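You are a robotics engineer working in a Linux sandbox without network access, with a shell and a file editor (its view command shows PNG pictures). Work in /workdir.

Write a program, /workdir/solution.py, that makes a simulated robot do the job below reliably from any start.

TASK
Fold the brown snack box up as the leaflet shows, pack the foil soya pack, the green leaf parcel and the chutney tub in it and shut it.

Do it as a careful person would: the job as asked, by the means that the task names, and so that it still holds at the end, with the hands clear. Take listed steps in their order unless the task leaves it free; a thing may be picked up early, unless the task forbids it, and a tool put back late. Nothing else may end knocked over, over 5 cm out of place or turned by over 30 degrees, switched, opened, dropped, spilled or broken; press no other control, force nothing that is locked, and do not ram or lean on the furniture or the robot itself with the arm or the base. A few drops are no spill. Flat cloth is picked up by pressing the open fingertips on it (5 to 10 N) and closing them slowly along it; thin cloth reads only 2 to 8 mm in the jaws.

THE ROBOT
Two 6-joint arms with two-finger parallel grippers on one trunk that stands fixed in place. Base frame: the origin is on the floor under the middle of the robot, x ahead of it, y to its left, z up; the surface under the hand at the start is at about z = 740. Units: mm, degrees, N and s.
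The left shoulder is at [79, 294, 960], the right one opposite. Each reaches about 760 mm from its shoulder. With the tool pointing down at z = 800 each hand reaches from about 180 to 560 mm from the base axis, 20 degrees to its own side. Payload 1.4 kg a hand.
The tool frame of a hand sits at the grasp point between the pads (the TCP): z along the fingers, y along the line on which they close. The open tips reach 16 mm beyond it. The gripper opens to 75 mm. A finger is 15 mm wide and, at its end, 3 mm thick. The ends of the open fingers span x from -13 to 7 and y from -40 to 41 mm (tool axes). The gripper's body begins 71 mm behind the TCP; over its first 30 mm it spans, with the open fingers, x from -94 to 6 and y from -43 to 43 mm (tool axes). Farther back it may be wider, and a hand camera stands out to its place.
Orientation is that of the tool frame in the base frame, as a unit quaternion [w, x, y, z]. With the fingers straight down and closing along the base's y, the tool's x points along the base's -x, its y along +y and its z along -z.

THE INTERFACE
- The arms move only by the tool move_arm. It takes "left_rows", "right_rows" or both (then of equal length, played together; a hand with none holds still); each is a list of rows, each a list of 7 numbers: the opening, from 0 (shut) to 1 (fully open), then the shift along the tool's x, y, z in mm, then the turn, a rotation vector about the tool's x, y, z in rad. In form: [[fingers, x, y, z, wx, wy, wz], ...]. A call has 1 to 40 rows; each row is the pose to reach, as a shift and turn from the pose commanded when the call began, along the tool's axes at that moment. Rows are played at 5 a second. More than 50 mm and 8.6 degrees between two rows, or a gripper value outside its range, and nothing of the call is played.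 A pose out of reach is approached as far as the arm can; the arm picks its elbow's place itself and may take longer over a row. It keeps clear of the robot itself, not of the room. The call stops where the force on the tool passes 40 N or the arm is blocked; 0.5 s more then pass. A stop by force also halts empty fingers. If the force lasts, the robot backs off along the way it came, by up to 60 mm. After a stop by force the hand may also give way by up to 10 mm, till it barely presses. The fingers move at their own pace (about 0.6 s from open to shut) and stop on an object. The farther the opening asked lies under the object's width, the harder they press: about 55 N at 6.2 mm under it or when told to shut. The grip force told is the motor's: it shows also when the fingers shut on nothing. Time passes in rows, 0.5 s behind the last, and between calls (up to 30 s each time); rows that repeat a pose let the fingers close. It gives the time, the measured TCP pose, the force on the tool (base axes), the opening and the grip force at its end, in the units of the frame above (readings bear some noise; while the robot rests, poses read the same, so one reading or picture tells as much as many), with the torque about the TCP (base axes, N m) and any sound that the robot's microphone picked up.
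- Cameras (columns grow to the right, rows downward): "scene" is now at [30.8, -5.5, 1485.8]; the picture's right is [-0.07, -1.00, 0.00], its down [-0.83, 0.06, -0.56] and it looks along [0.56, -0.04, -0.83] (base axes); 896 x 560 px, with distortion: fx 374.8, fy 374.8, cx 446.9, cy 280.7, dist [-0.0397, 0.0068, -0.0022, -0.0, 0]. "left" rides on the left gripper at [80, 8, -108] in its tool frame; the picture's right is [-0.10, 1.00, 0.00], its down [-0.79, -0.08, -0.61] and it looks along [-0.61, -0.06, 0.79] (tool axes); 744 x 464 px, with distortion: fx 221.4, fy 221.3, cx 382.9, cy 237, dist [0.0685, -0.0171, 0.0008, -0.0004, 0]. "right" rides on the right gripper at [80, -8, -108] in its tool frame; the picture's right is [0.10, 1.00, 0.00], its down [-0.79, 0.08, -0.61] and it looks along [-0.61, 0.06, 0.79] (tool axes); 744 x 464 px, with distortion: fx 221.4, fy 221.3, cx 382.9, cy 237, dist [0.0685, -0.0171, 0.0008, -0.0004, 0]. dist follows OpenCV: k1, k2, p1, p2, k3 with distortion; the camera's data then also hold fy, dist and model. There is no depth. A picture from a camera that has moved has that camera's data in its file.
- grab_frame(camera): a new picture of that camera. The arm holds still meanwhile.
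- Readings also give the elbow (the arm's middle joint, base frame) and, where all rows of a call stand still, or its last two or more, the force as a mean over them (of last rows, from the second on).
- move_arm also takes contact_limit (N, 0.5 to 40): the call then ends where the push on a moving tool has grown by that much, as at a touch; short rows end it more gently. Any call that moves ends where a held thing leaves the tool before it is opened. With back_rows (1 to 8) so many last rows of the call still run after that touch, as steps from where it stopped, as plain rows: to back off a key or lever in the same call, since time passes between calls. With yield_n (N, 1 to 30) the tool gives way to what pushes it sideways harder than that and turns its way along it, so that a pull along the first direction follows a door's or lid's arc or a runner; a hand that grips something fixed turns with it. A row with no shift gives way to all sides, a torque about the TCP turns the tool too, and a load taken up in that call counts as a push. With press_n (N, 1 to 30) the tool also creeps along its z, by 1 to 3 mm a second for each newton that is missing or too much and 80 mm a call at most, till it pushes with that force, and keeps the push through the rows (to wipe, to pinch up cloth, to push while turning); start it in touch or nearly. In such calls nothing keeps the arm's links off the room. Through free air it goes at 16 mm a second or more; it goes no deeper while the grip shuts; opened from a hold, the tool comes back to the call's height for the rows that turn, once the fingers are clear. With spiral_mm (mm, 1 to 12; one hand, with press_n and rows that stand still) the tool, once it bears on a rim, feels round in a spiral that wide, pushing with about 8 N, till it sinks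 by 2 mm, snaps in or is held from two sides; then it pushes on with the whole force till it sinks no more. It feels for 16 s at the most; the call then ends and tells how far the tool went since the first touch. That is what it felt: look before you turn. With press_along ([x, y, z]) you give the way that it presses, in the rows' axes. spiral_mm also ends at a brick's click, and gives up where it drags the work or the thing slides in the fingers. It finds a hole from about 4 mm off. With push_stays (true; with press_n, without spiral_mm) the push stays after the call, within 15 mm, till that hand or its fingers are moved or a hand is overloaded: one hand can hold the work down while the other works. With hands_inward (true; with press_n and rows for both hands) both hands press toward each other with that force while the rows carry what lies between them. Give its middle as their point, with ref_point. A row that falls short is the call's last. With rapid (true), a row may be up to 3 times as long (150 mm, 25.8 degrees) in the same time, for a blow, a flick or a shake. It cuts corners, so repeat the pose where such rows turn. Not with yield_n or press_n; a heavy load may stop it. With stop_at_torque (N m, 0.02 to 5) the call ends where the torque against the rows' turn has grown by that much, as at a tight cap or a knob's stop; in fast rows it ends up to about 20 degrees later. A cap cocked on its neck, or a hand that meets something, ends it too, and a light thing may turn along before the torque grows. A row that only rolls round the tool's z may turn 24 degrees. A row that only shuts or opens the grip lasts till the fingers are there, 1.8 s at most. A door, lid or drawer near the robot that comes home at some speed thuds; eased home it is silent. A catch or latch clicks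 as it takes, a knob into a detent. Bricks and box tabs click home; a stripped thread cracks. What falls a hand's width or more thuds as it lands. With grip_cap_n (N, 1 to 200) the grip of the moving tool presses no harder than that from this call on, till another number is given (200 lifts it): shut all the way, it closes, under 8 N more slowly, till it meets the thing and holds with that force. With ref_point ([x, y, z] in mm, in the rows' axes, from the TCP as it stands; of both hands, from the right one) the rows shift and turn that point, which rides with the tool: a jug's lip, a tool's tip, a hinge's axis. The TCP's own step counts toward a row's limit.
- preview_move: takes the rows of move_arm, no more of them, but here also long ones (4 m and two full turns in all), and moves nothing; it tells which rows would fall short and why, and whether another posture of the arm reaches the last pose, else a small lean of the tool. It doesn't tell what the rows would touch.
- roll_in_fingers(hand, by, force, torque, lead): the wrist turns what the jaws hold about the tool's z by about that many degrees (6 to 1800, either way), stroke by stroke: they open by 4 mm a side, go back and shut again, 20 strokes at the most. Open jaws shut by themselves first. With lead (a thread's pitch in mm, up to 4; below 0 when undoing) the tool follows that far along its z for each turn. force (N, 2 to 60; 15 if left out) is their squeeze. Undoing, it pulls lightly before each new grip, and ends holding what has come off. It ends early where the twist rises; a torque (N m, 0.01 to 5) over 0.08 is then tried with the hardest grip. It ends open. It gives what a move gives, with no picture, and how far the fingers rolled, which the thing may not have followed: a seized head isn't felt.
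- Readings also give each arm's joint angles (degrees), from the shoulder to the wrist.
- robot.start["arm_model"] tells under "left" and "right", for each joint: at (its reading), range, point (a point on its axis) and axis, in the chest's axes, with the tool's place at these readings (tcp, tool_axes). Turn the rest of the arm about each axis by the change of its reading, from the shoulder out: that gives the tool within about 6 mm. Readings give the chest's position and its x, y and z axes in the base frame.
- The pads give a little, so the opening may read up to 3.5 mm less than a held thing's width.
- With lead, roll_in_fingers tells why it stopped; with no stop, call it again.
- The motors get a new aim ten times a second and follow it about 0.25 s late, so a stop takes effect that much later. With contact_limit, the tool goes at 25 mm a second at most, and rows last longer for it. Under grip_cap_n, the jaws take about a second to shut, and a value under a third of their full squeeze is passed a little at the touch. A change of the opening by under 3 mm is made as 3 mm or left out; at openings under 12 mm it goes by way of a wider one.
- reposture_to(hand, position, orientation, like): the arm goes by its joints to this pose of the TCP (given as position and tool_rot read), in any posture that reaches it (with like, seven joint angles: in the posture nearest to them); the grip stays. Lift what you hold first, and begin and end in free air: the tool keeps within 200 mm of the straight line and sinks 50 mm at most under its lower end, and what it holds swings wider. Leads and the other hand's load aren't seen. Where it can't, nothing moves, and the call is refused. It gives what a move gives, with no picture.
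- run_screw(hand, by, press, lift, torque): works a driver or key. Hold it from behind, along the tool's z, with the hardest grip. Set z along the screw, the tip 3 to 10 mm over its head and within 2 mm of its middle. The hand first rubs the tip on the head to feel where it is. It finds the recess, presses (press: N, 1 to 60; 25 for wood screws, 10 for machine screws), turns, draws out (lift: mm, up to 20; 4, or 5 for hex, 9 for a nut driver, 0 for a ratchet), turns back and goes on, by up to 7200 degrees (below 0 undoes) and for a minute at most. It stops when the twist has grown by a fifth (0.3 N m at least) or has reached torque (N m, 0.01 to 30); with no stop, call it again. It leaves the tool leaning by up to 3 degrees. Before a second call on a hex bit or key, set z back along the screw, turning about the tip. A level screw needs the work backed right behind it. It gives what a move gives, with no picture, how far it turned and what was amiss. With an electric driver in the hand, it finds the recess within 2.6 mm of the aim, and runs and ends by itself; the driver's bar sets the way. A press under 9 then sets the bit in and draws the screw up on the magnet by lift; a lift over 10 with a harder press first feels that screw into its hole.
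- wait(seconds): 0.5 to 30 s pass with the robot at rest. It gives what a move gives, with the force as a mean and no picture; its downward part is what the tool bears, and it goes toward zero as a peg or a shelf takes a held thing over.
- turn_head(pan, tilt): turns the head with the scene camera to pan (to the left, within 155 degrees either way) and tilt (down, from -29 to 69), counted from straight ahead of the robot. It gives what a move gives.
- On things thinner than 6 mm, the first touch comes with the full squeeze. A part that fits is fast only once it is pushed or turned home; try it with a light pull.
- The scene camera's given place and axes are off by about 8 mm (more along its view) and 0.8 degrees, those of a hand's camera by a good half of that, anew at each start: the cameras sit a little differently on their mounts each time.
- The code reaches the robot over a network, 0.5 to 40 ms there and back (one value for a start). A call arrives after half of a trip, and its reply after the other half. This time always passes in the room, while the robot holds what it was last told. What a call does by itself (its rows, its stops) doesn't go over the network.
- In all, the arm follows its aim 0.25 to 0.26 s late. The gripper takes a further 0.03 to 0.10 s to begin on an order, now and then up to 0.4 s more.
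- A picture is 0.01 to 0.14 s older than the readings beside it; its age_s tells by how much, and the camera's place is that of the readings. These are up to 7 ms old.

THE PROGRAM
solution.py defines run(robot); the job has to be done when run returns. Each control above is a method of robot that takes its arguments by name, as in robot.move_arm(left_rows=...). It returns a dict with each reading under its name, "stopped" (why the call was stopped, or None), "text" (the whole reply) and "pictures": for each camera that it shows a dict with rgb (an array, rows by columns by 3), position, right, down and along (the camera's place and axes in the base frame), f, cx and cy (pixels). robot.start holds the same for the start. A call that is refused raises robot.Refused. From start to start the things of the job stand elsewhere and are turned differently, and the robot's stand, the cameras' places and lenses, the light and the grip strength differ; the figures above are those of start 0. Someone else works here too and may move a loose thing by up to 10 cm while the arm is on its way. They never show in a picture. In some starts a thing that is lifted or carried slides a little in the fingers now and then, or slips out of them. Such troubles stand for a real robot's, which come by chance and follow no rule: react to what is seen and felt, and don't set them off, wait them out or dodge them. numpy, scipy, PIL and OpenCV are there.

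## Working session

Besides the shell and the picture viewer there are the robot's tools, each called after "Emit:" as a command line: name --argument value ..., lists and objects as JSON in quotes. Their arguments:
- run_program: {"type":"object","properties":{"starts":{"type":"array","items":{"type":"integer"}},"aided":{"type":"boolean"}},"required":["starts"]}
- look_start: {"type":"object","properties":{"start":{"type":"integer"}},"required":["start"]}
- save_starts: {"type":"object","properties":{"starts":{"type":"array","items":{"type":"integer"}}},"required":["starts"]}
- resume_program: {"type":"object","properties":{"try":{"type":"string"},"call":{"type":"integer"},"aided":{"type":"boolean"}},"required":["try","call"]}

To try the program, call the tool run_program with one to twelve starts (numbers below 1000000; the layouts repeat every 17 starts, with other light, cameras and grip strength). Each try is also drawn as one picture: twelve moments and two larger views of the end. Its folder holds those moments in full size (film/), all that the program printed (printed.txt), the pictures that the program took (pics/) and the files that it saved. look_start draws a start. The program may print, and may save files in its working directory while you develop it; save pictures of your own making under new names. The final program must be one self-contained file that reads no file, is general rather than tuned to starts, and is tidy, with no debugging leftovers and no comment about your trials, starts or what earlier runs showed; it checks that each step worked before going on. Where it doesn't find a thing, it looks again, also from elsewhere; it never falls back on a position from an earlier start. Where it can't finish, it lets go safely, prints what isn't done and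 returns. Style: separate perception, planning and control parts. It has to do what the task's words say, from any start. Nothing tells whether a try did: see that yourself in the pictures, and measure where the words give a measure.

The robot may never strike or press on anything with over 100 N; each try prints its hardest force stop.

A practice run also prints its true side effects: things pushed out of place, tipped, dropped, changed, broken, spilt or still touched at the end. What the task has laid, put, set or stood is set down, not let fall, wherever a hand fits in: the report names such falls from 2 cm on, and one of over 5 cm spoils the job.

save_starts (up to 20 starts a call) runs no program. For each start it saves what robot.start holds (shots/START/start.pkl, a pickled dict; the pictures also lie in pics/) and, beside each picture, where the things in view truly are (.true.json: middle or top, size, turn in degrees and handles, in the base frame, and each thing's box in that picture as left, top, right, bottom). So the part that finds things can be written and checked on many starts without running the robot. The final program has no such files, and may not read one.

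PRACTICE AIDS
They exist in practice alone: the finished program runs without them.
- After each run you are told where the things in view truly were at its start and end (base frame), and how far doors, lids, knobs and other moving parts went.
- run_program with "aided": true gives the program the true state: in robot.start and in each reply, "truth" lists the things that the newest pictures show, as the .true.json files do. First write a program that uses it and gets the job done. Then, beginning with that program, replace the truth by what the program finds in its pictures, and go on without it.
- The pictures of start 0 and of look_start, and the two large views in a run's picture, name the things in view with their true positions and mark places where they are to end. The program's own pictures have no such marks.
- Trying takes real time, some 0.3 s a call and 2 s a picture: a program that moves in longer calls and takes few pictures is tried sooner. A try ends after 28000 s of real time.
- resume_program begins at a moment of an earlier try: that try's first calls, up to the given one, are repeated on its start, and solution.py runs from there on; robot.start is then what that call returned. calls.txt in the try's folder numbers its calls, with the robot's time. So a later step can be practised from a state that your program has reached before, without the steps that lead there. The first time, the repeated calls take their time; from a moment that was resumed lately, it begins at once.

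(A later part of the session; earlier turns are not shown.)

View /workdir/pics/m0.png

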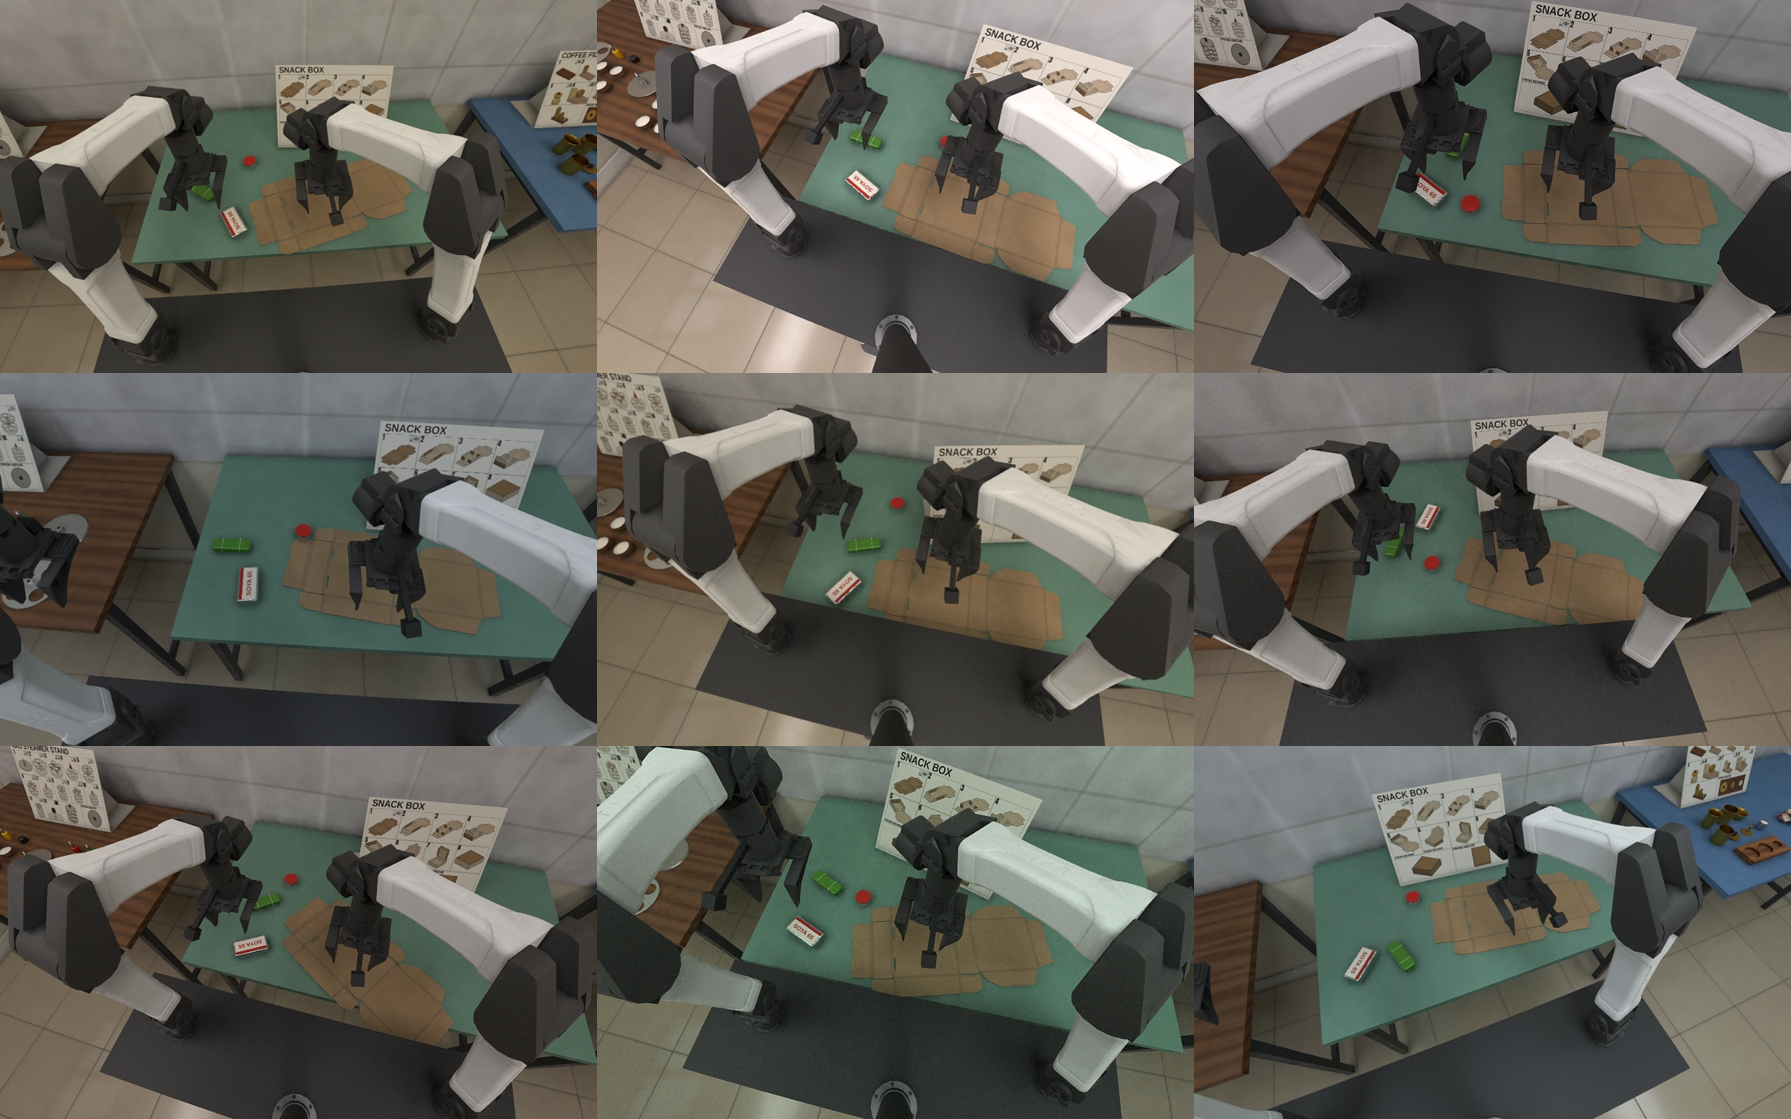

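View /workdir/pics/m1.png

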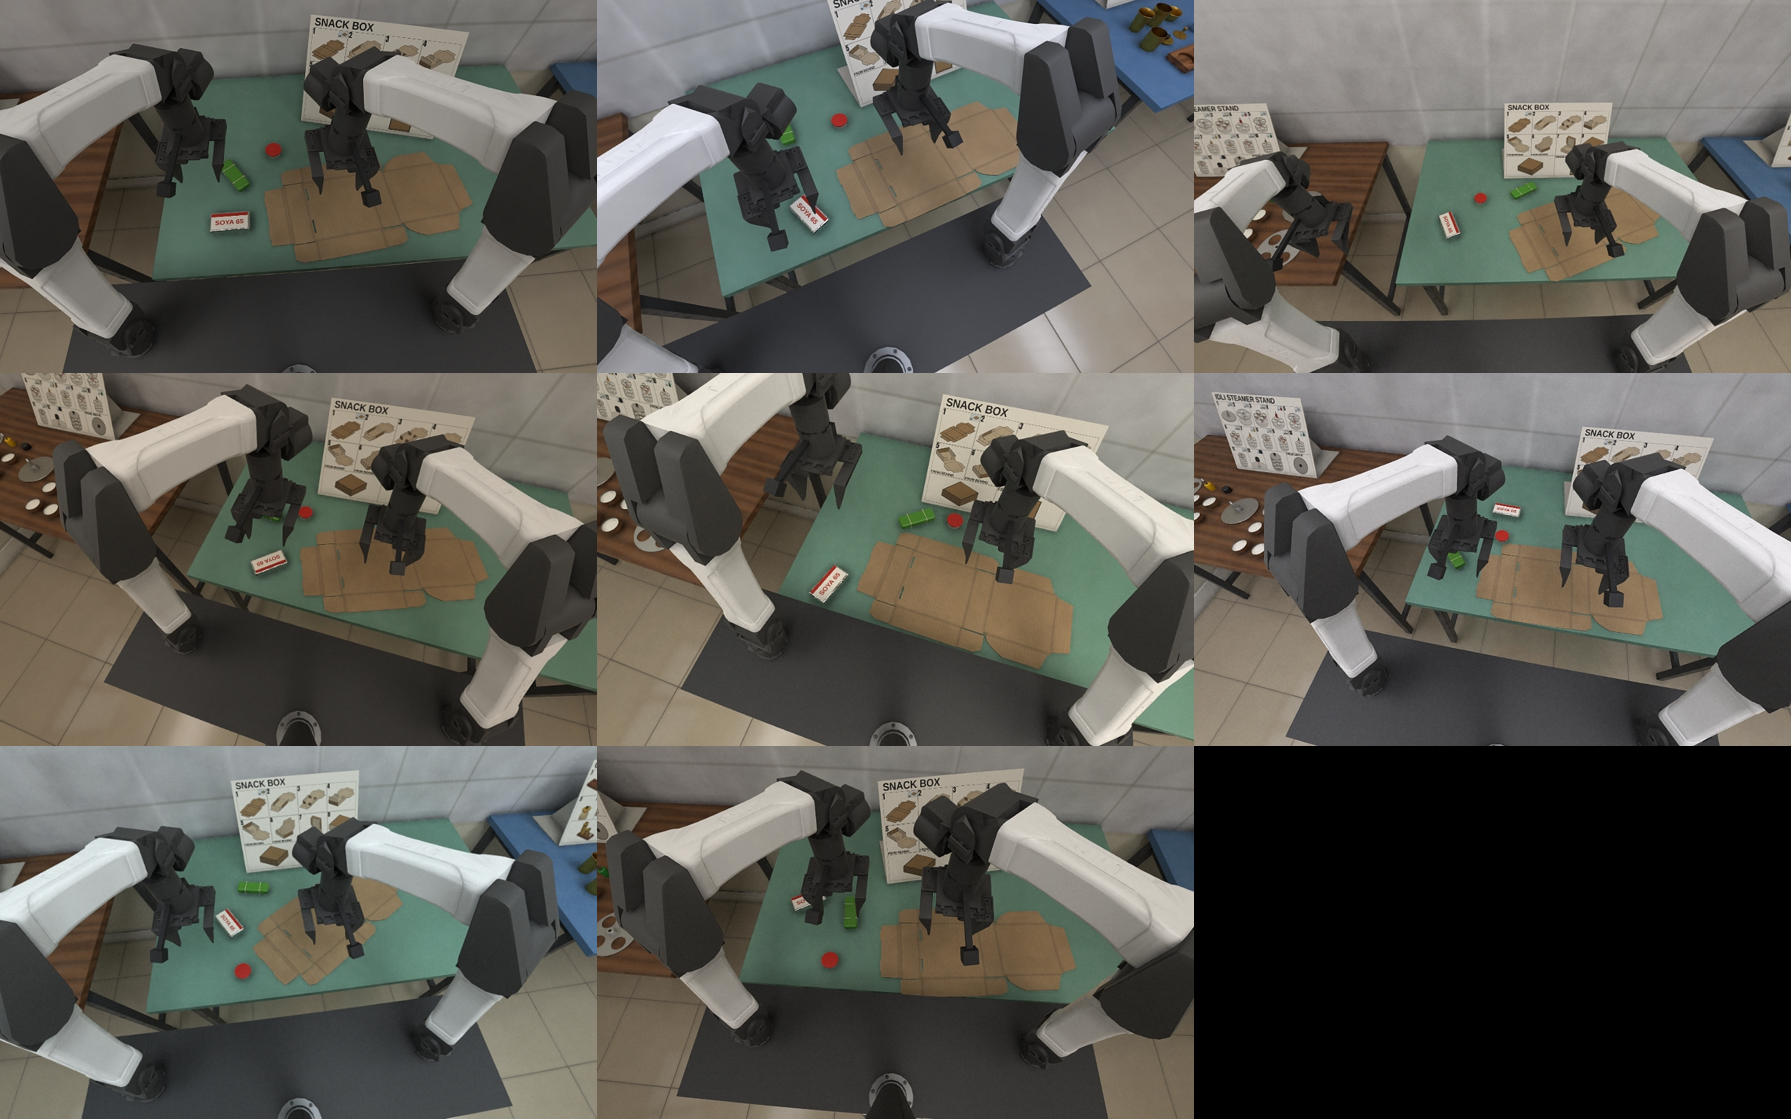

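```bash
cd /workdir; python3 -c "
import pickle,numpy as np,cv2
d=pickle.load(open('shots/4/start.pkl','rb'))
print(d.keys())
p=d['pictures']['scene']
def ray(u,v):
    K=np.array([[p['f'],0,p['cx']],[0,p['fy'],p['cy']],[0,0,1]])
    x,y=cv2.undistortPoints(np.array([[[u,v]]],float),K,p['dist'])[0,0]
    return x*p['right']+y*p['down']+p['along']
for uv in [(503,257),(688,255),(506,110),(731,106)]:
    r=ray(*uv)
    for z in (740,900,1000): print(uv,z,p['position']+r*(z-p['position'][2])/r[2])
for s in range(17):
    d=pickle.load(open(f'shots/{s}/start.pkl','rb'))
    p=d['pictures']
    print(s,p['scene']['position'],p['scene']['f'],p['left']['f'],p['right']['f'],p['left']['rgb'].shape,d['arm_model']['left']['point'][0],d['arm_model']['right']['point'][0])
"
python3 -c "
from PIL import Image
im=Image.open('/workdir/shots/8/pics/000_scene.png').crop((250,30,490,220)).resize((1440,1140),Image.LANCZOS); im.save('/workdir/pics/a.png')"
```

```text
dict_keys(['stopped', 'text', 't', 'left_position', 'left_tool_rot', 'left_ft_force', 'left_ft_torque', 'left_gripper_width', 'left_grip_force', 'left_joint angles', 'left_elbow', 'right_position', 'right_tool_rot', 'right_ft_force', 'right_ft_torque', 'right_gripper_width', 'right_grip_force', 'right_joint angles', 'right_elbow', 'chest position', 'chest axes', 'head pan, tilt', 'pictures', 'arm_model'])
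(503, 257) 740 [460.93778655 -23.07916357 740.        ]
(503, 257) 900 [365.02955961 -15.1065156  900.        ]
(503, 257) 1000 [ 305.08691778  -10.12361062 1000.        ]
(688, 255) 740 [ 552.30590115 -436.9164792   740.        ]
(688, 255) 900 [ 436.53773897 -338.9914192   900.        ]
(688, 255) 1000 [ 364.1826376  -277.78825669 1000.        ]
(506, 110) 740 [936.01938444  33.94205343 740.        ]
(506, 110) 900 [736.84657978  29.52046866 900.        ]
(506, 110) 1000 [ 612.36357687   26.75697818 1000.        ]
(731, 106) 740 [1097.75869193 -605.42561272  740.        ]
(731, 106) 900 [ 863.42994487 -470.87310894  900.        ]
(731, 106) 1000 [ 716.97447796 -386.77779407 1000.        ]
0 [  30.8   -5.5 1485.8] 374.8 221.4 221.4 (464, 744, 3) [60.0, 300.0, -40.9] [60.0, -300.0, -40.9]
1 [  14.9   20.9 1473.9] 391.2 221.4 221.4 (464, 744, 3) [60.0, 300.0, -40.9] [60.0, -300.0, -40.9]
2 [  23.4   12.3 1479.2] 460.1 221.4 221.4 (464, 744, 3) [60.0, 300.0, -40.9] [60.0, -300.0, -40.9]
3 [  30.1    6.1 1485. ] 478.2 221.4 221.4 (464, 744, 3) [60.0, 300.0, -40.9] [60.0, -300.0, -40.9]
4 [  19.7   13.6 1476.1] 379.0 221.4 221.4 (464, 744, 3) [60.0, 300.0, -40.9] [60.0, -300.0, -40.9]
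5 [  23.6   -6.2 1478.5] 395.6 221.4 221.4 (464, 744, 3) [60.0, 300.0, -40.9] [60.0, -300.0, -40.9]
6 [  23.5   18.9 1480.5] 390.7 221.4 221.4 (464, 744, 3) [60.0, 300.0, -40.9] [60.0, -300.0, -40.9]
7 [  19.3   14.6 1476. ] 410.8 221.4 221.4 (464, 744, 3) [60.0, 300.0, -40.9] [60.0, -300.0, -40.9]
8 [  23.4  -26.4 1482.8] 409.4 221.4 221.4 (464, 744, 3) [60.0, 300.0, -40.9] [60.0, -300.0, -40.9]
9 [  23.3   -5.2 1478.2] 435.6 221.4 221.4 (464, 744, 3) [60.0, 300.0, -40.9] [60.0, -300.0, -40.9]
10 [  15.1  -27.9 1476.2] 455.5 221.4 221.4 (464, 744, 3) [60.0, 300.0, -40.9] [60.0, -300.0, -40.9]
11 [ 4.3000e+01 -1.0000e+00  1.4889e+03] 368.4 221.4 221.4 (464, 744, 3) [60.0, 300.0, -40.9] [60.0, -300.0, -40.9]
12 [  21.    20.2 1478.7] 402.4 221.4 221.4 (464, 744, 3) [60.0, 300.0, -40.9] [60.0, -300.0, -40.9]
13 [  18.5   19.2 1476.4] 436.8 221.4 221.4 (464, 744, 3) [60.0, 300.0, -40.9] [60.0, -300.0, -40.9]
14 [  27.7   14.5 1483.8] 384.9 221.4 221.4 (464, 744, 3) [60.0, 300.0, -40.9] [60.0, -300.0, -40.9]
15 [  24.9   -8.7 1480. ] 388.7 221.4 221.4 (464, 744, 3) [60.0, 300.0, -40.9] [60.0, -300.0, -40.9]
16 [  19.7    4.5 1475.1] 415.1 221.4 221.4 (464, 744, 3) [60.0, 300.0, -40.9] [60.0, -300.0, -40.9]
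```

View /workdir/pics/a.png

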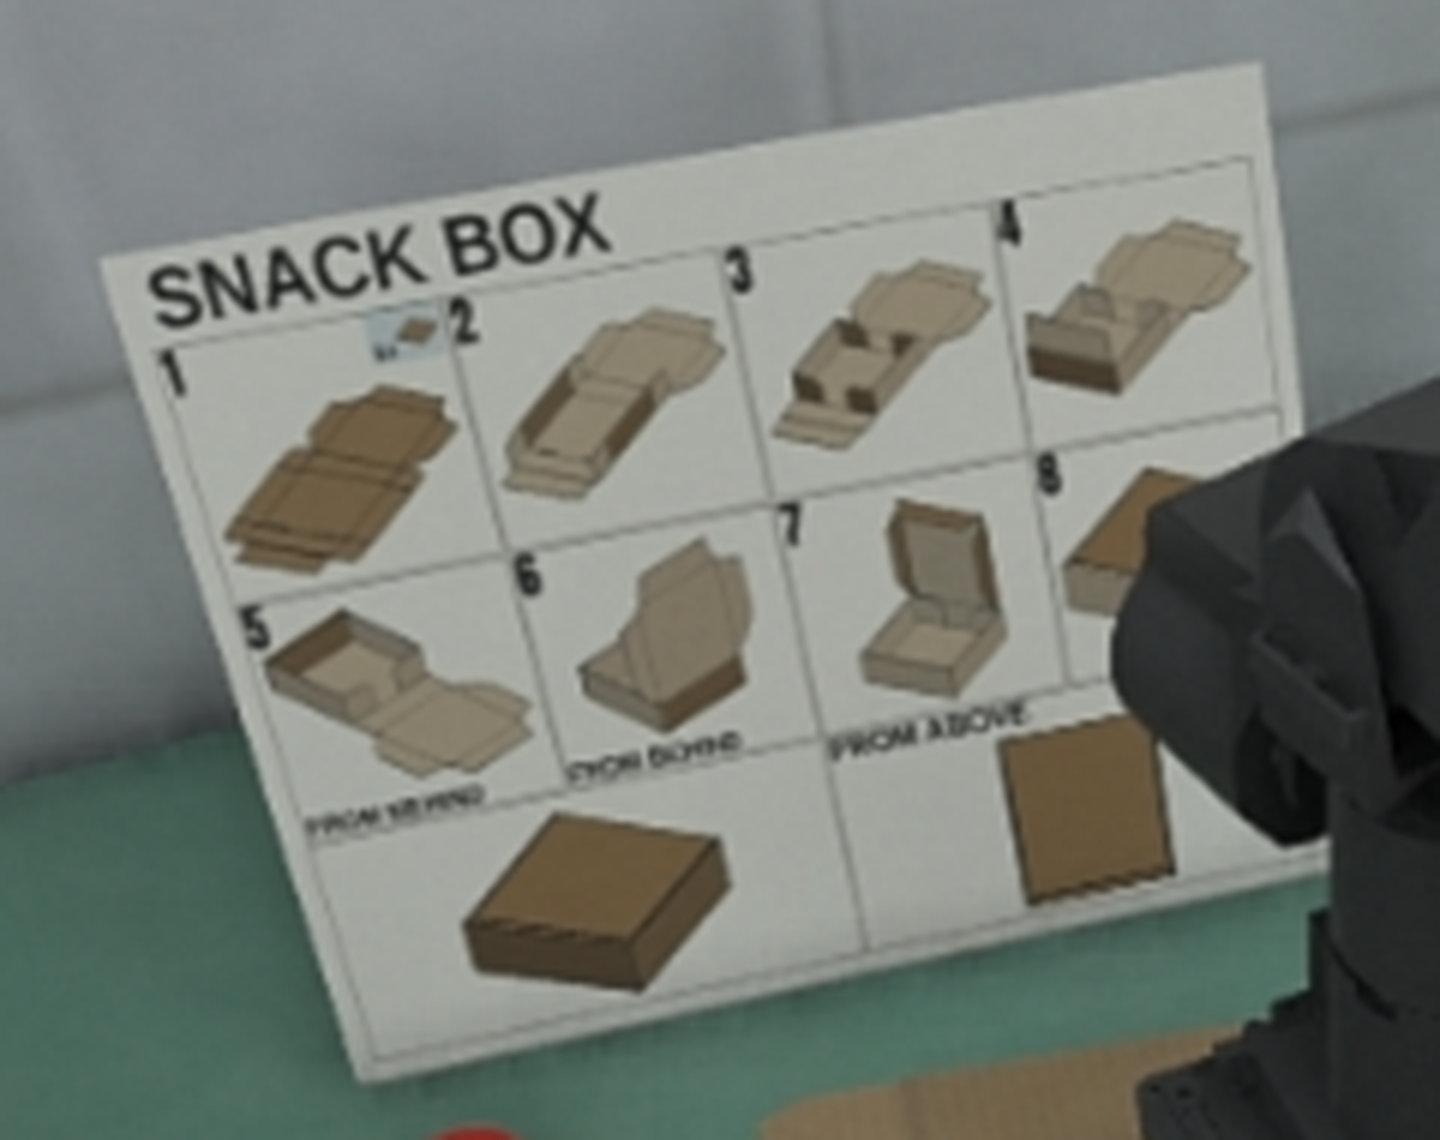

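```bash
mkdir -p /workdir/dev; cd /workdir/dev; cat > lib0.py <<'EOF'
import numpy as np, json, pickle
from scipy.spatial.transform import Rotation as Rot
import cv2
def q2R(q): return Rot.from_quat([q[1],q[2],q[3],q[0]]).as_matrix()
def R2q(R):
    q=Rot.from_matrix(R).as_quat(); return [float(q[3]),float(q[0]),float(q[1]),float(q[2])]
def rot(axis,deg):
    a=np.array(axis,float); return Rot.from_rotvec(a/np.linalg.norm(a)*np.radians(deg)).as_matrix()
X,Y,Z=np.eye(3)
DOWN=np.diag([-1.,1,-1])
np.set_printoptions(precision=1,suppress=True,linewidth=200)
class Arms:
    def __init__(s,robot):
        s.r=robot; s.last=robot.start
        s.p={h:np.array(s.last[h+'_position'],float) for h in('left','right')}
        s.R={h:q2R(s.last[h+'_tool_rot']) for h in('left','right')}
        s.g={h:min(1,max(0,s.last[h+'_gripper_width']/75)) for h in('left','right')}
    def pos(s,h): return np.array(s.last[h+'_position'],float)
    def ori(s,h): return q2R(s.last[h+'_tool_rot'])
    def force(s,h): return np.array(s.last[h+'_ft_force'],float)
    def rep(s,h,p,R):
        s.last=s.r.reposture_to(hand=h,position=[float(x) for x in p],orientation=R2q(R)); s.p[h]=np.array(p,float); s.R[h]=R
        s.show(h)
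    def show(s,h,tag=''):
        e=np.degrees(Rot.from_matrix(s.ori(h)@s.R[h].T).as_rotvec())
        print(tag,'t',s.last['t'],h,'cmd',s.p[h],'err',s.pos(h)-s.p[h],'rerr',e,'F',s.force(h),'w',s.last[h+'_gripper_width'],'q',np.array(s.last[h+'_joint angles']),s.last['stopped'])
    def go(s,step=30,turn=7,hold=0,**kw):
        tg={h:kw.pop(h) for h in('left','right') if h in kw}
        n=1
        for h,(p,R,g) in tg.items():
            n=max(n,int(np.ceil(np.linalg.norm(np.array(p)-s.p[h])/step)),int(np.ceil(np.degrees(Rot.from_matrix(s.R[h].T@R).magnitude())/turn)))
        paths={}
        for h,(p,R,g) in tg.items():
            w=Rot.from_matrix(s.R[h].T@R).as_rotvec()
            paths[h]=[(s.p[h]+(np.array(p)-s.p[h])*i/n,s.R[h]@Rot.from_rotvec(w*i/n).as_matrix(),g) for i in list(range(1,n+1))+[n]*hold]
        return s.play(paths,**kw)
    def play(s,paths,**kw):
        n=len(next(iter(paths.values())))
        for a in range(0,n,40):
            args={}
            for h,path in paths.items():
                args[h+'_rows']=[[float(g)]+[float(v) for v in s.R[h].T@(p-s.p[h])]+[float(v) for v in Rot.from_matrix(s.R[h].T@R).as_rotvec()] for p,R,g in path[a:a+40]]
            s.last=s.r.move_arm(**args,**kw)
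            for h,path in paths.items():
                s.p[h],s.R[h],s.g[h]=path[a:a+40][-1]
                s.show(h)
                if s.last['stopped']: s.p[h],s.R[h]=s.pos(h),s.ori(h)
            if s.last['stopped']: break
        return s.last
EOF
cat > e1.py <<'EOF'
def run(robot):
    A=Arms(robot)
    A.rep('left',[250,400,980],rot(Z,20)@DOWN)
    print(A.last.keys(), A.last['text'])
    A.rep('right',[200,-480,980],rot(Z,-50)@DOWN)
    r=robot.turn_head(pan=-15,tilt=55)
    print(r.keys(), r['pictures'].keys(), r['text'])
    r=robot.grab_frame(camera='scene')
    print(r.keys(), r['text'])
    print(json.dumps(r['truth']))
    for y in(-350,-250,-150,-50):
        r=A.go(right=([470,y,1010],rot(Y,-35)@DOWN,1))
        print(r.keys(), r['pictures'].keys())
        robot.grab_frame(camera='right')
    print(r['text'])
    for y in(50,-80,-200,-350):
        r=A.go(right=([330,y,830],rot(Y,15)@DOWN,1))
        r=robot.grab_frame(camera='right')
    print(json.dumps(r['truth']))
    A.go(right=([330,-80,850],DOWN,0))
    for i in range(3):
        A.last=robot.wait(seconds=1); A.show('right')
    for d in([10,0,0],[10,0,0],[-10,0,0],[-10,0,0],[0,10,0],[0,10,0],[0,-10,0],[0,-10,0],[0,0,10],[0,0,10],[0,0,-10],[0,0,-10],[0,0,-2],[0,0,-2],[0,0,2],[0,0,2],[0,0,2],[0,0,2],[0,0,2]):
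        A.go(right=(A.p['right']+d,DOWN,0))
    A.go(right=([300,-70,780],DOWN,0))
    r=A.go(right=([300,-70,730],DOWN,0),step=3,contact_limit=8)
    print(r['text'])
    A.go(right=(A.p['right'],A.R['right'],0))
    A.go(right=(A.p['right']+[0,0,50],A.R['right'],0))
    print(robot.preview_move(right_rows=[[0,0,0,-900,0,0,0]]))
    # look at the right fingers with the left camera
    A.go(right=([400,0,850],DOWN,0))
    A.go(left=([400,120,930],rot(Z,-90)@rot(Y,-50)@DOWN,1))
    A.go(left=([400,50,880],rot(Z,-90)@rot(Y,-60)@DOWN,1))
    robot.grab_frame(camera='left')
    robot.grab_frame(camera='right')
    robot.grab_frame(camera='scene')
EOF
cat lib0.py e1.py > ../solution.py
```

```text
(no output)
```

Emit:
run_program --starts '[4]' --aided true

```text
start 4: the program ran to its end; ended at 52 s after 54 calls; force stops 0; side effects: none; picture: runs/002_start4/film.png
truly, at the start (base frame, mm): brown snack box middle [296.0, -70.0, 741.0], turned -179.0 degrees; foil soya pack middle [253.0, 212.0, 750.0], turned 150.0 degrees; brown snack box inside top [296.0, -72.0, 743.0], turned -179.0 degrees; green leaf parcel middle [410.0, 191.0, 750.0], turned -70.0 degrees; chutney tub middle [598.0, 119.0, 750.0], turned -119.0 degrees; brown snack box right side middle [182.0, -72.0, 741.0], turned to 0.0 degrees (shut 90.0, open 0.0); brown snack box front wall middle [294.0, 48.0, 741.0], turned to -0.0 degrees (shut 90.0, open 0.0); brown snack box right front ear middle [181.0, 46.0, 741.0], turned to -0.0 degrees (shut 90.0, open 0.0); brown snack box wall top middle [294.0, 78.0, 741.0], turned to -0.0 degrees (shut 90.0, open 0.0); brown snack box inner wall middle [293.0, 107.0, 741.0], turned to -0.0 degrees (shut 90.0, open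 0.0); brown snack box left side middle [409.0, -69.0, 741.0], turned to 0.0 degrees (shut 90.0, open 0.0); brown snack box back wall middle [297.0, -189.0, 741.0], turned to -0.0 degrees (shut 90.0, open 0.0); brown snack box right back ear middle [184.0, -189.0, 741.0], turned to 0.0 degrees (shut 90.0, open 0.0); brown snack box left front ear middle [407.0, 49.0, 741.0], turned to -0.0 degrees (shut 90.0, open 0.0); brown snack box left back ear middle [410.0, -186.0, 741.0], turned to 0.0 degrees (shut 90.0, open 0.0); brown snack box lid middle [299.0, -302.0, 741.0], turned to 0.0 degrees (shut 90.0, open 0.0)
truly, at the end (base frame, mm): brown snack box middle [296.0, -70.0, 742.0], turned -179.0 degrees; foil soya pack middle [253.0, 212.0, 750.0], turned 150.0 degrees; brown snack box inside top [296.0, -72.0, 743.0], turned -179.0 degrees; green leaf parcel middle [410.0, 191.0, 750.0], turned -70.0 degrees; chutney tub middle [598.0, 119.0, 750.0], turned -119.0 degrees; brown snack box left front ear middle [407.0, 49.0, 742.0], turned to 0.0 degrees (shut 90.0, open 0.0); brown snack box left side middle [409.0, -69.0, 742.0], turned to -0.0 degrees (shut 90.0, open 0.0); brown snack box front wall middle [294.0, 48.0, 742.0], turned to 0.0 degrees (shut 90.0, open 0.0); brown snack box wall top middle [294.0, 78.0, 742.0], turned to -0.0 degrees (shut 90.0, open 0.0); brown snack box inner wall middle [293.0, 107.0, 742.0], turned to -0.0 degrees (shut 90.0, open 0.0); brown snack box left back ear middle [410.0, -186.0, 742.0], turned to 0.0 degrees (shut 90.0, open 0.0); brown snack box right front ear middle [181.0, 46.0, 742.0], turned to 0.0 degrees (shut 90.0, open 0.0); brown snack box back wall middle [297.0, -189.0, 741.0], turned to -0.0 degrees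 (shut 90.0, open 0.0); brown snack box right side middle [182.0, -72.0, 742.0], turned to -0.0 degrees (shut 90.0, open 0.0); leaflet middle [604.0, -194.0, 873.0], turned -76.0 degrees; brown snack box right back ear middle [184.0, -189.0, 742.0], turned to 0.0 degrees (shut 90.0, open 0.0)
truly, parts that move: brown snack box right side turns from 90 (shut) to 0 (open) degrees: 0 at the start, 0 to 0 on the way, -0 at the end; brown snack box front wall turns from 90 (shut) to 0 (open) degrees: -0 at the start, -0 to -0 on the way, 0 at the end; brown snack box right front ear turns from 90 (shut) to 0 (open) degrees: -0 at the start, -0 to -0 on the way, 0 at the end; brown snack box wall top turns from 90 (shut) to 0 (open) degrees: -0 at the start, -0 to -0 on the way, -0 at the end; brown snack box inner wall turns from 90 (shut) to 0 (open) degrees: -0 at the start, -0 to -0 on the way, -0 at the end; brown snack box left side turns from 90 (shut) to 0 (open) degrees: 0 at the start, 0 to 0 on the way, -0 at the end; brown snack box back wall turns from 90 (shut) to 0 (open) degrees: -0 at the start, -0 to -0 on the way, -0 at the end; brown snack box right back ear turns from 90 (shut) to 0 (open) degrees: 0 at the start, 0 to 0 on the way, 0 at the end
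ll', 'centre': [294.0, 48.0, 742.0], 'moves': 'turns', 'axis': [1.0, 0.01, 0.0], 'pivot': [294.0, 21.0, 741.0], 'now': 0.0, 'shut_open': [90.0, 0.0]}, {'name': 'brown snack box right side', 'centre': [182.0, -72.0, 742.0], 'moves': 'turns', 'axis': [-0.01, 1.0, 0.0], 'pivot': [209.0, -71.0, 742.0], 'now': -0.0, 'shut_open': [90.0, 0.0]}, {'name': 'brown snack box back wall', 'centre': [297.0, -189.0, 741.0], 'moves': 'turns', 'axis': [-1.0, -0.01, 0.0], 'pivot': [297.0, -162.0, 742.0], 'now': -0.0, 'shut_open': [90.0, 0.0]}, {'name': 'brown snack box wall top', 'centre': [294.0, 78.0, 742.0], 'moves': 'turns', 'axis': [1.0, 0.01, 0.0], 'pivot': [294.0, 74.0, 742.0], 'now': -0.0, 'shut_open': [90.0, 0.0]}, {'name': 'brown snack box left front ear', 'centre': [407.0, 49.0, 742.0], 'handles': [[396.0, 71.0, 742.0]], 'moves': 'turns', 'axis': [1.0, 0.01, 0.0], 'pivot': [408.0, 19.0, 741.0], 'now': 0.0, 'shut_open': [90.0, 0.0]}, {'name': 'brown snack box right front ear', 'centre': [181.0, 46.0, 742.0], 'handles': [[185.0, 69.0, 742.0]], 'moves': 'turns', 'axis': [1.0, 0.01, 0.0], 'pivot': [181.0, 16.0, 741.0], 'now': 0.0, 'shut_open': [90.0, 0.0]}, {'name': 'brown snack box left back ear', 'centre': [410.0, -186.0, 742.0], 'handles': [[400.0, -209.0, 742.0]], 'moves': 'turns', 'axis': [-1.0, -0.01, 0.0], 'pivot': [410.0, -157.0, 742.0], 'now': 0.0, 'shut_open': [90.0, 0.0]}, {'name': 'brown snack box right back ear', 'centre': [184.0, -189.0, 742.0], 'handles': [[189.0, -212.0, 742.0]], 'moves': 'turns', 'axis': [-1.0, -0.01, 0.0], 'pivot': [183.0, -160.0, 742.0], 'now': 0.0, 'shut_open': [90.0, 0.0]}, {'name': 'brown snack box inner wall', 'centre': [293.0, 107.0, 742.0], 'handles': [[293.0, 125.0, 742.0]], 'moves': 'turns', 'axis': [1.0, 0.01, 0.0], 'pivot': [294.0, 81.0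, 742.0], 'now': -0.0, 'shut_open': [90.0, 0.0]}, {'name': 'brown snack box lid', 'centre': [299.0, -302.0, 741.0], 'moves': 'turns', 'axis': [-1.0, -0.01, 0.0], 'pivot': [297.0, -215.0, 741.0], 'now': 0.0, 'shut_open': [90.0, 0.0]}], 'pictures': {}}
 t 47.1 right cmd [400.   0. 850.] err [-5.   0.   4.6] rerr [ 0.3 -0.1 -0.2] F [-6.2 -3.7 -0.5] w 0.0 q [38.3 53.2  0.  55.9 70.7 89.8 38.5] None
 t 51.1 left cmd [400. 120. 930.] err [ 0.6  5.1 -2.1] rerr [0.8 0.2 1.3] F [-4.6  0.7 -0.5] w 75.0 q [ 12.9  14.6   0.  106.3  43.4  42.8 -68.8] None
 t 52.2 left cmd [400.  50. 880.] err [8.4 3.7 3. ] rerr [ 0.6 -1.3  0.5] F [ 2.6 -0.2  1.8] w 75.0 q [ 20.   21.4   0.  115.3  11.6  36.7 -53.9] None
```

```bash
cd /workdir/runs/002_start4; ls . pics film; cut -c1-400 printed.txt; cat calls.txt | head -20
```

```text
.:
calls.txt
film
film.png
pics
printed.txt
solution.py

film:
00_0s.png
01_4s.png
02_10s.png
03_15s.png
04_21s.png
05_26s.png
06_31s.png
07_37s.png
08_44s.png
09_51s.png
10_52s.png
11_52s.png

pics:
000_left.json
000_left.png
000_right.json
000_right.png
000_scene.json
000_scene.png
004_scene.json
004_scene.png
006_right.json
006_right.png
008_right.json
008_right.png
011_right.json
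011_right.png
013_right.json
013_right.png
015_right.json
015_right.png
018_right.json
018_right.png
020_right.json
020_right.png
022_right.json
022_right.png
060_left.json
060_left.png
061_right.json
061_right.png
062_scene.json
062_scene.png
 t 1.2 left cmd [250. 400. 980.] err [ 3.4  1.7 -0.8] rerr [ 0.3 -0.4  0. ] F [3.9 0.5 0.2] w 75.0 q [-26.3  -2.6   0.  107.2  74.9  90.2  -6.3] None
dict_keys(['stopped', 'text', 't', 'left_position', 'left_tool_rot', 'left_ft_force', 'left_ft_torque', 'left_gripper_width', 'left_grip_force', 'left_joint angles', 'left_elbow', 'right_position', 'right_tool_rot', 'right_ft_force', 'right_ft_torque', 'right_gripper_width', 'right_grip_force', 'right_joint angles', 'right_elbow', 'chest position', 'chest axes', 'head pan, tilt', 'truth', 'picture
left_position: [253.4, 401.7, 979.2]
left_tool_rot: [0.004, -0.174, 0.985, 0.002]
left_ft_force: [3.9, 0.5, 0.2]
left_ft_torque: [0.06, -0.02, 0.02]
left_gripper_width: 75.0
left_grip_force: 0.1
left_joint angles: [-26.3, -2.6, 0.0, 107.2, 74.9, 90.2, -6.3]
left_elbow: [66.9, 303.9, 1224.1]
right_position: [268.4, -53.2, 952.7]
right_tool_rot: [0.004, -0.002, 1.0, -0.002]
right_ft_force: [-0.4, 0.0, -1.0]
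right_ft_torque: [0.02, 0.02, -0.02]
right_gripper_width: 75.0
right_grip_force: 0.0
right_joint angles: [44.6, 17.8, 0.0, 90.0, 72.0, 90.4, 44.4]
right_elbow: [132.0, -229.1, 1211.1]
chest position: [-0.1, 0.1, 959.9]
chest axes: [[1.0, 0.0001, 0.0], [-0.0001, 1.0, 0.0], [0.0, 0.0, 1.0]]
head pan, tilt: [11.8, 63.6]
 t 3.0 right cmd [ 200. -480.  980.] err [ 1.8 -3.6 -1.1] rerr [-0.7  0.4 -0.1] F [ 3.1 -1.3 -0.1] w 75.0 q [-51.5   0.7   0.  104.2  75.   90.8  -1.5] None
dict_keys(['stopped', 'text', 't', 'left_position', 'left_tool_rot', 'left_ft_force', 'left_ft_torque', 'left_gripper_width', 'left_grip_force', 'left_joint angles', 'left_elbow', 'right_position', 'right_tool_rot', 'right_ft_force', 'right_ft_torque', 'right_gripper_width', 'right_grip_force', 'right_joint angles', 'right_elbow', 'chest position', 'chest axes', 'head pan, tilt', 'truth', 'picture
left_position: [253.1, 401.9, 979.2]
left_tool_rot: [0.003, -0.175, 0.985, 0.003]
left_ft_force: [1.8, 1.0, 1.0]
left_ft_torque: [0.05, -0.01, 0.05]
left_gripper_width: 75.0
left_grip_force: 0.0
left_joint angles: [-26.4, -2.6, 0.0, 107.3, 74.9, 90.2, -6.2]
left_elbow: [66.9, 303.9, 1224.1]
right_position: [201.5, -483.8, 978.9]
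right_tool_rot: [-0.001, 0.423, 0.906, -0.007]
right_ft_force: [2.8, -1.4, 0.7]
right_ft_torque: [-0.09, 0.03, -0.07]
right_gripper_width: 75.0
right_grip_force: 0.0
right_joint angles: [-51.6, 0.6, 0.0, 104.2, 75.0, 90.8, -1.5]
right_elbow: [74.1, -317.9, 1223.9]
chest position: [-0.1, 0.1, 959.9]
chest axes: [[1.0, 0.0, 0.0], [0.0, 1.0, 0.0], [0.0, 0.0, 1.0]]
head pan, tilt: [-14.9, 54.9]
dict_keys(['stopped', 'text', 'taken', 'truth', 'pictures']) taken
[{"name": "brown snack box", "centre": [296.0, -70.0, 741.0], "size": [173.0, 183.0, 3.0], "yaw": -179.0, "tilt": 0, "foot_top_z": [740.0, 743.0]}, {"name": "foil soya pack", "centre": [253.0, 212.0, 750.0], "size": [106.0, 54.0, 21.0], "yaw": 150.0, "tilt": 0, "foot_top_z": [740.0, 761.0]}, {"name": "brown snack box inside", "top": [296.0, -72.0, 743.0], "size": [146.0, 146.0], "yaw": -179.0}, {"
 t 7.2 right cmd [ 470. -350. 1010.] err [-6.8  0.5 -0.6] rerr [ 0.   0.9 -0.5] F [-3.8  0.7 -2.1] w 75.0 q [-8.1  8.   0.  93.2 45.  85.8 -6.3] None
dict_keys(['stopped', 'text', 't', 'left_position', 'left_tool_rot', 'left_ft_force', 'left_ft_torque', 'left_gripper_width', 'left_grip_force', 'left_joint angles', 'left_elbow', 'right_position', 'right_tool_rot', 'right_ft_force', 'right_ft_torque', 'right_gripper_width', 'right_grip_force', 'right_joint angles', 'right_elbow', "right joints allow a turn about the tool's z of", 'chest position'
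 t 8.5 right cmd [ 470. -250. 1010.] err [-5.7 -1.6  0.1] rerr [0.1 0.7 0.5] F [-2.5  0.  -1.7] w 75.0 q [ 7.9  8.   0.  93.  44.9 94.1  6.1] None
dict_keys(['stopped', 'text', 't', 'left_position', 'left_tool_rot', 'left_ft_force', 'left_ft_torque', 'left_gripper_width', 'left_grip_force', 'left_joint angles', 'left_elbow', 'right_position', 'right_tool_rot', 'right_ft_force', 'right_ft_torque', 'right_gripper_width', 'right_grip_force', 'right_joint angles', 'right_elbow', "right joints allow a turn about the tool's z of", 'chest position'
 t 9.9 right cmd [ 470. -150. 1010.] err [ 0.2 -0.9  2.5] rerr [ 0.3 -0.   0.6] F [-4.5 -1.6 -2.2] w 75.0 q [ 22.8  15.1   0.   83.9  47.9 102.3  18.7] None
dict_keys(['stopped', 'text', 't', 'left_position', 'left_tool_rot', 'left_ft_force', 'left_ft_torque', 'left_gripper_width', 'left_grip_force', 'left_joint angles', 'left_elbow', 'right_position', 'right_tool_rot', 'right_ft_force', 'right_ft_torque', 'right_gripper_width', 'right_grip_force', 'right_joint angles', 'right_elbow', "right joints allow a turn about the tool's z of", 'chest position'
 t 11.3 right cmd [ 470.  -50. 1010.] err [-0.3 -2.2 -0.1] rerr [0.3 0.1 0.5] F [-4.5 -3.2 -3.4] w 75.0 q [ 35.1  27.7   0.   66.4  55.8 108.7  29.6] None
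dict_keys(['stopped', 'text', 't', 'left_position', 'left_tool_rot', 'left_ft_force', 'left_ft_torque', 'left_gripper_width', 'left_grip_force', 'left_joint angles', 'left_elbow', 'right_position', 'right_tool_rot', 'right_ft_force', 'right_ft_torque', 'right_gripper_width', 'right_grip_force', 'right_joint angles', 'right_elbow', "right joints allow a turn about the tool's z of", 'chest position'
t: 11.3
left_position: [252.6, 402.0, 979.1]
left_tool_rot: [0.003, -0.175, 0.985, 0.003]
left_ft_force: [2.4, 0.3, 0.2]
left_ft_torque: [0.05, 0.0, 0.01]
left_gripper_width: 75.0
left_grip_force: 0.1
left_joint angles: [-26.4, -2.6, 0.0, 107.3, 74.9, 90.2, -6.3]
left_elbow: [66.9, 302.8, 1223.8]
right_position: [469.7, -52.2, 1009.9]
right_tool_rot: [0.3, -0.003, 0.954, 0.004]
right_ft_force: [-4.5, -3.2, -3.4]
right_ft_torque: [0.03, 0.0, 0.04]
right_gripper_width: 75.0
right_grip_force: 0.1
right_joint angles: [35.1, 27.7, 0.0, 66.4, 55.8, 108.7, 29.6]
right_elbow: [177.1, -217.9, 1194.1]
right joints allow a turn about the tool's z of: [90.0, -150.0]
chest position: [-0.1, 0.1, 959.9]
chest axes: [[1.0, 0.0, 0.0], [0.0, 1.0, 0.0], [0.0, 0.0, 1.0]]
head pan, tilt: [-15.0, 54.9]
 t 13.8 right cmd [330.  50. 830.] err [ 1.6 -1.8  3.7] rerr [ 0.2 -1.   0.1] F [-6.6 -5.1 -1. ] w 75.0 q [44.4 64.3  0.  43.3 82.4 80.1 43.5] None
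 t 15.4 right cmd [330. -80. 830.] err [-3.1  2.4 -3.7] rerr [-0.2  0.6 -0.1] F [ 5.   2.7 -0.4] w 75.0 q [32.1 44.4  0.  83.3 65.7 81.8 31.4] None
 t 16.7 right cmd [ 330. -200.  830.] err [ 1.2  3.6 -1.2] rerr [-0.   0.6 -0.2] F [3.7 1.7 0. ] w 75.0 q [16.1 35.6  0.  98.1 61.3 85.7 15.7] None
 t 18.3 right cmd [ 330. -350.  830.] err [-2.2  3.6 -1.9] rerr [ 0.3  0.5 -0.2] F [ 0.3  0.7 -0.4] w 75.0 q [ -7.6  32.9   0.  102.8  59.7  91.7  -7.2] None
[{"name": "brown snack box", "centre": [296.0, -70.0, 741.0], "size": [173.0, 183.0, 3.0], "yaw": -179.0, "tilt": 0, "foot_top_z": [740.0, 743.0]}, {"name": "foil soya pack", "centre": [253.0, 212.0, 750.0], "size": [106.0, 54.0, 21.0], "yaw": 150.0, "tilt": 0, "foot_top_z": [740.0, 761.0]}, {"name": "brown snack box inside", "top": [296.0, -72.0, 743.0], "size": [146.0, 146.0], "yaw": -179.0}, {"
 t 21.0 right cmd [330. -80. 850.] err [ 0.1 -5.2  0.4] rerr [0.2 0.2 0.2] F [ 0.5  0.7 -0.9] w 0.0 q [34.3 29.2  0.  97.9 52.9 89.7 34.1] None
 t 22.5 right cmd [330. -80. 850.] err [ 0.1 -5.   0.3] rerr [0.3 0.2 0.2] F [ 0.1 -1.1  0.3] w 0.0 q [34.3 29.2  0.  97.8 52.9 89.7 34.1] None
 t 24.1 right cmd [330. -80. 850.] err [ 0.1 -5.   0.3] rerr [0.3 0.2 0.2] F [ 0.2 -0.8  0.7] w 0.0 q [34.3 29.2  0.  97.8 52.9 89.7 34.1] None
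 t 25.6 right cmd [330. -80. 850.] err [ 0.1 -5.   0.3] rerr [0.3 0.2 0.2] F [-0.5 -0.6  0.8] w 0.0 q [34.3 29.2  0.  97.8 52.9 89.7 34.1] None
 t 26.3 right cmd [340. -80. 850.] err [-1.4 -1.3  1.2] rerr [ 0.5 -0.1 -0. ] F [-5.4 -1.9  0. ] w 0.0 q [34.  30.7  0.  95.4 53.6 89.6 34. ] None
 t 27.1 right cmd [350. -80. 850.] err [-2.2 -0.2  1.2] rerr [ 0.5 -0.2 -0.2] F [-3. -1.  0.] w 0.0 q [33.4 32.3  0.  92.7 54.6 89.7 33.5] None
 t 27.8 right cmd [340. -80. 850.] err [-0.5 -2.8 -4.4] rerr [-0.1  0.8 -0.1] F [ 2.3  1.7 -0.4] w 0.0 q [33.7 32.1  0.  94.5 54.  89.7 33.7] None
 t 28.5 right cmd [330. -80. 850.] err [ 0.6 -3.  -3.4] rerr [-0.1  0.8  0. ] F [ 4.3  2.2 -0.6] w 0.0 q [34.5 30.5  0.  96.9 53.3 89.7 34.5] None
 t 29.3 right cmd [330. -70. 850.] err [-1.5 -2.2 -0.3] rerr [0.2 0.3 0.1] F [-2.2 -1.5  0. ] w 0.0 q [35.9 30.6  0.  95.9 53.6 89.7 35.8] None
 t 30.0 right cmd [330. -60. 850.] err [-0.8 -1.5  0.8] rerr [ 0.5 -0.1  0.1] F [-1.5 -2.5  1. ] w 0.0 q [37.2 31.5  0.  94.1 53.9 89.6 37. ] None
 t 30.8 right cmd [330. -70. 850.] err [-1.   3.2 -1.5] rerr [ 0.2  0.3 -0. ] F [ 2.   2.6 -0.8] w 0.0 q [36.5 31.4  0.  94.9 53.8 89.6 36.5] None
 t 31.5 right cmd [330. -80. 850.] err [-2.   1.8 -2. ] rerr [-0.2  0.8 -0.2] F [ 3.   2.7 -1.2] w 0.0 q [35.2 30.6  0.  96.5 53.7 89.7 35.4] None
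 t 32.2 right cmd [330. -80. 860.] err [-4.5 -0.4 -4.8] rerr [-0.3  1.  -0.1] F [-0.3  0.  -1.6] w 0.0 q [35.2 29.5  0.  96.4 55.1 89.7 35.4] None
 t 33.0 right cmd [330. -80. 870.] err [-4.4 -0.5 -5.2] rerr [-0.3  1.  -0.1] F [-0.9  0.4 -1.8] w 0.0 q [35.1 28.7  0.  95.2 57.  89.7 35.3] None
 t 33.7 right cmd [330. -80. 860.] err [0.2 2.5 3.4] rerr [ 0.5 -0.1 -0.1] F [1.3 1.1 1.3] w 0.0 q [35.1 28.8  0.  95.3 55.6 89.7 35.3] None
 t 34.4 right cmd [330. -80. 850.] err [0.3 1.9 6.4] rerr [ 0.7 -0.5 -0.1] F [0.4 0.7 1.6] w 0.0 q [35.1 28.9  0.  96.8 53.6 89.7 35.2] None
 t 35.2 right cmd [330. -80. 848.] err [0.1 1.7 6.3] rerr [ 0.6 -0.2 -0.1] F [-0.3  0.7  1.3] w 0.0 q [35.1 29.2  0.  96.9 53.4 89.7 35.2] None
 t 35.9 right cmd [330. -80. 846.] err [-0.5  2.1  5.5] rerr [ 0.5 -0.2 -0. ] F [-0.6 -1.1  2.2] w 0.0 q [35.2 29.4  0.  97.1 52.9 89.7 35.2] None
 t 36.7 right cmd [330. -80. 848.] err [0.  1.5 4. ] rerr [ 0.6 -0.2 -0.1] F [0.8 1.1 0.8] w 0.0 q [35.1 29.4  0.  97.1 52.9 89.7 35.2] None
 t 37.4 right cmd [330. -80. 850.] err [-0.6  1.4  1.9] rerr [ 0.5 -0.1 -0.1] F [-0.5  0.7 -0.7] w 0.0 q [35.1 29.4  0.  97.1 53.1 89.7 35.2] None
 t 38.1 right cmd [330. -80. 852.] err [-1.6  0.5  0.2] rerr [ 0.3  0.2 -0.1] F [-1.1  0.1  0. ] w 0.0 q [35.1 29.4  0.  97.1 53.4 89.7 35.2] None
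 t 38.9 right cmd [330. -80. 854.] err [-2.4  0.4 -0.6] rerr [ 0.1  0.3 -0.1] F [-2.7 -1.5 -0.3] w 0.0 q [35.1 29.4  0.  96.9 54.  89.7 35.2] None
 t 39.6 right cmd [330. -80. 856.] err [-1.4  0.9 -0.5] rerr [ 0.2  0.3 -0.1] F [-1.8 -0.6 -0.9] w 0.0 q [35.1 29.4  0.  96.3 54.4 89.7 35.2] None
 t 40.8 right cmd [300. -70. 780.] err [2.6 2.8 5.2] rerr [ 0.7 -0.2  0.1] F [ 1.5 -0.2  2.5] w 0.0 q [ 38.9  33.8   0.  107.5  38.1  89.6  38.8] None
 t 43.9 right cmd [300. -70. 730.] err [ 1.8  3.3 30.7] rerr [ 0.7 -0.1  0.1] F [0.6 0.4 0.6] w 0.0 q [ 39.   37.2   0.  108.7  33.6  89.5  38.9] stopped in row 13 (right hand): the force on the tool changed by as much as was asked; the commanded pose now lies on the row's line, as far along as the tool got
t: 43.9
left_position: [252.1, 401.7, 978.6]
left_tool_rot: [0.002, -0.175, 0.984, 0.003]
left_ft_force: [-0.7, -0.2, 0.1]
left_ft_torque: [0.05, 0.01, 0.02]
left_gripper_width: 75.0
left_grip_force: 0.1
left_joint angles: [-26.4, -2.7, 0.0, 107.5, 74.9, 90.3, -6.3]
left_elbow: [66.9, 302.8, 1223.8]
right_position: [301.8, -66.7, 760.7]
right_tool_rot: [0.001, -0.001, 1.0, 0.006]
right_ft_force: [0.6, 0.4, 0.6]
right_ft_torque: [-0.03, 0.01, 0.04]
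right_gripper_width: 0.0
right_grip_force: 45.2
right_joint angles: [39.0, 37.2, 0.0, 108.7, 33.6, 89.5, 38.9]
right_elbow: [200.2, -187.0, 1169.9]
right joints allow a turn about the tool's z of: [80.0, -160.0]
chest position: [-0.1, 0.1, 959.9]
chest axes: [[1.0, 0.0, 0.0], [0.0, 1.0, 0.0], [0.0, 0.0, 1.0]]
head pan, tilt: [-15.0, 54.9]
stopped in row 13 (right hand): the force on the tool changed by as much as was asked; the commanded pose now lies on the row's line, as far along as the tool got
 t 44.6 right cmd [301.8 -66.7 760.7] err [0.1 0.  0. ] rerr [0. 0. 0.] F [ 0.2 -0.6  1.6] w 0.0 q [ 39.   37.2   0.  108.7  33.6  89.5  38.9] None
 t 45.6 right cmd [301.8 -66.7 810.7] err [-1.1 -1.9 -5.7] rerr [-0.3  0.5  0. ] F [-0.5 -0.7 -1.4] w 0.0 q [ 38.9  31.5   0.  106.   42.7  89.5  38.8] None
{'stopped': None, 'text': 'right hand would fall short: row 1 (row 1: joint 4 at its end (1 is at the shoulder); short by 690.0 mm and 0.0 degrees; no clear posture reaches the last pose from here)', 'right hand would fall short': 'row 1 (row 1: joint 4 at its end (1 is at the shoulder); short by 690.0 mm and 0.0 degrees; no clear posture reaches the last pose from here)', 'truth': [{'name': 'brow
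 t 47.1 right cmd [400.   0. 850.] err [-5.   0.   4.6] rerr [ 0.3 -0.1 -0.2] F [-6.2 -3.7 -0.5] w 0.0 q [38.3 53.2  0.  55.9 70.7 89.8 38.5] None
 t 51.1 left cmd [400. 120. 930.] err [ 0.6  5.1 -2.1] rerr [0.8 0.2 1.3] F [-4.6  0.7 -0.5] w 75.0 q [ 12.9  14.6   0.  106.3  43.4  42.8 -68.8] None
 t 52.2 left cmd [400.  50. 880.] err [8.4 3.7 3. ] rerr [ 0.6 -1.3  0.5] F [ 2.6 -0.2  1.8] w 75.0 q [ 20.   21.4   0.  115.3  11.6  36.7 -53.9] None
1 1.2 s reposture_to
2 3.0 s reposture_to
3 4.4 s turn_head
4 4.4 s grab_frame
5 7.2 s move_arm
6 7.2 s grab_frame
7 8.5 s move_arm
8 8.6 s grab_frame
9 9.9 s move_arm
10 9.9 s grab_frame
11 11.3 s move_arm
12 11.3 s grab_frame
13 13.8 s move_arm
14 13.8 s grab_frame
15 15.4 s move_arm
16 15.4 s grab_frame
17 16.7 s move_arm
18 16.8 s grab_frame
19 18.3 s move_arm
20 18.3 s grab_frame
```

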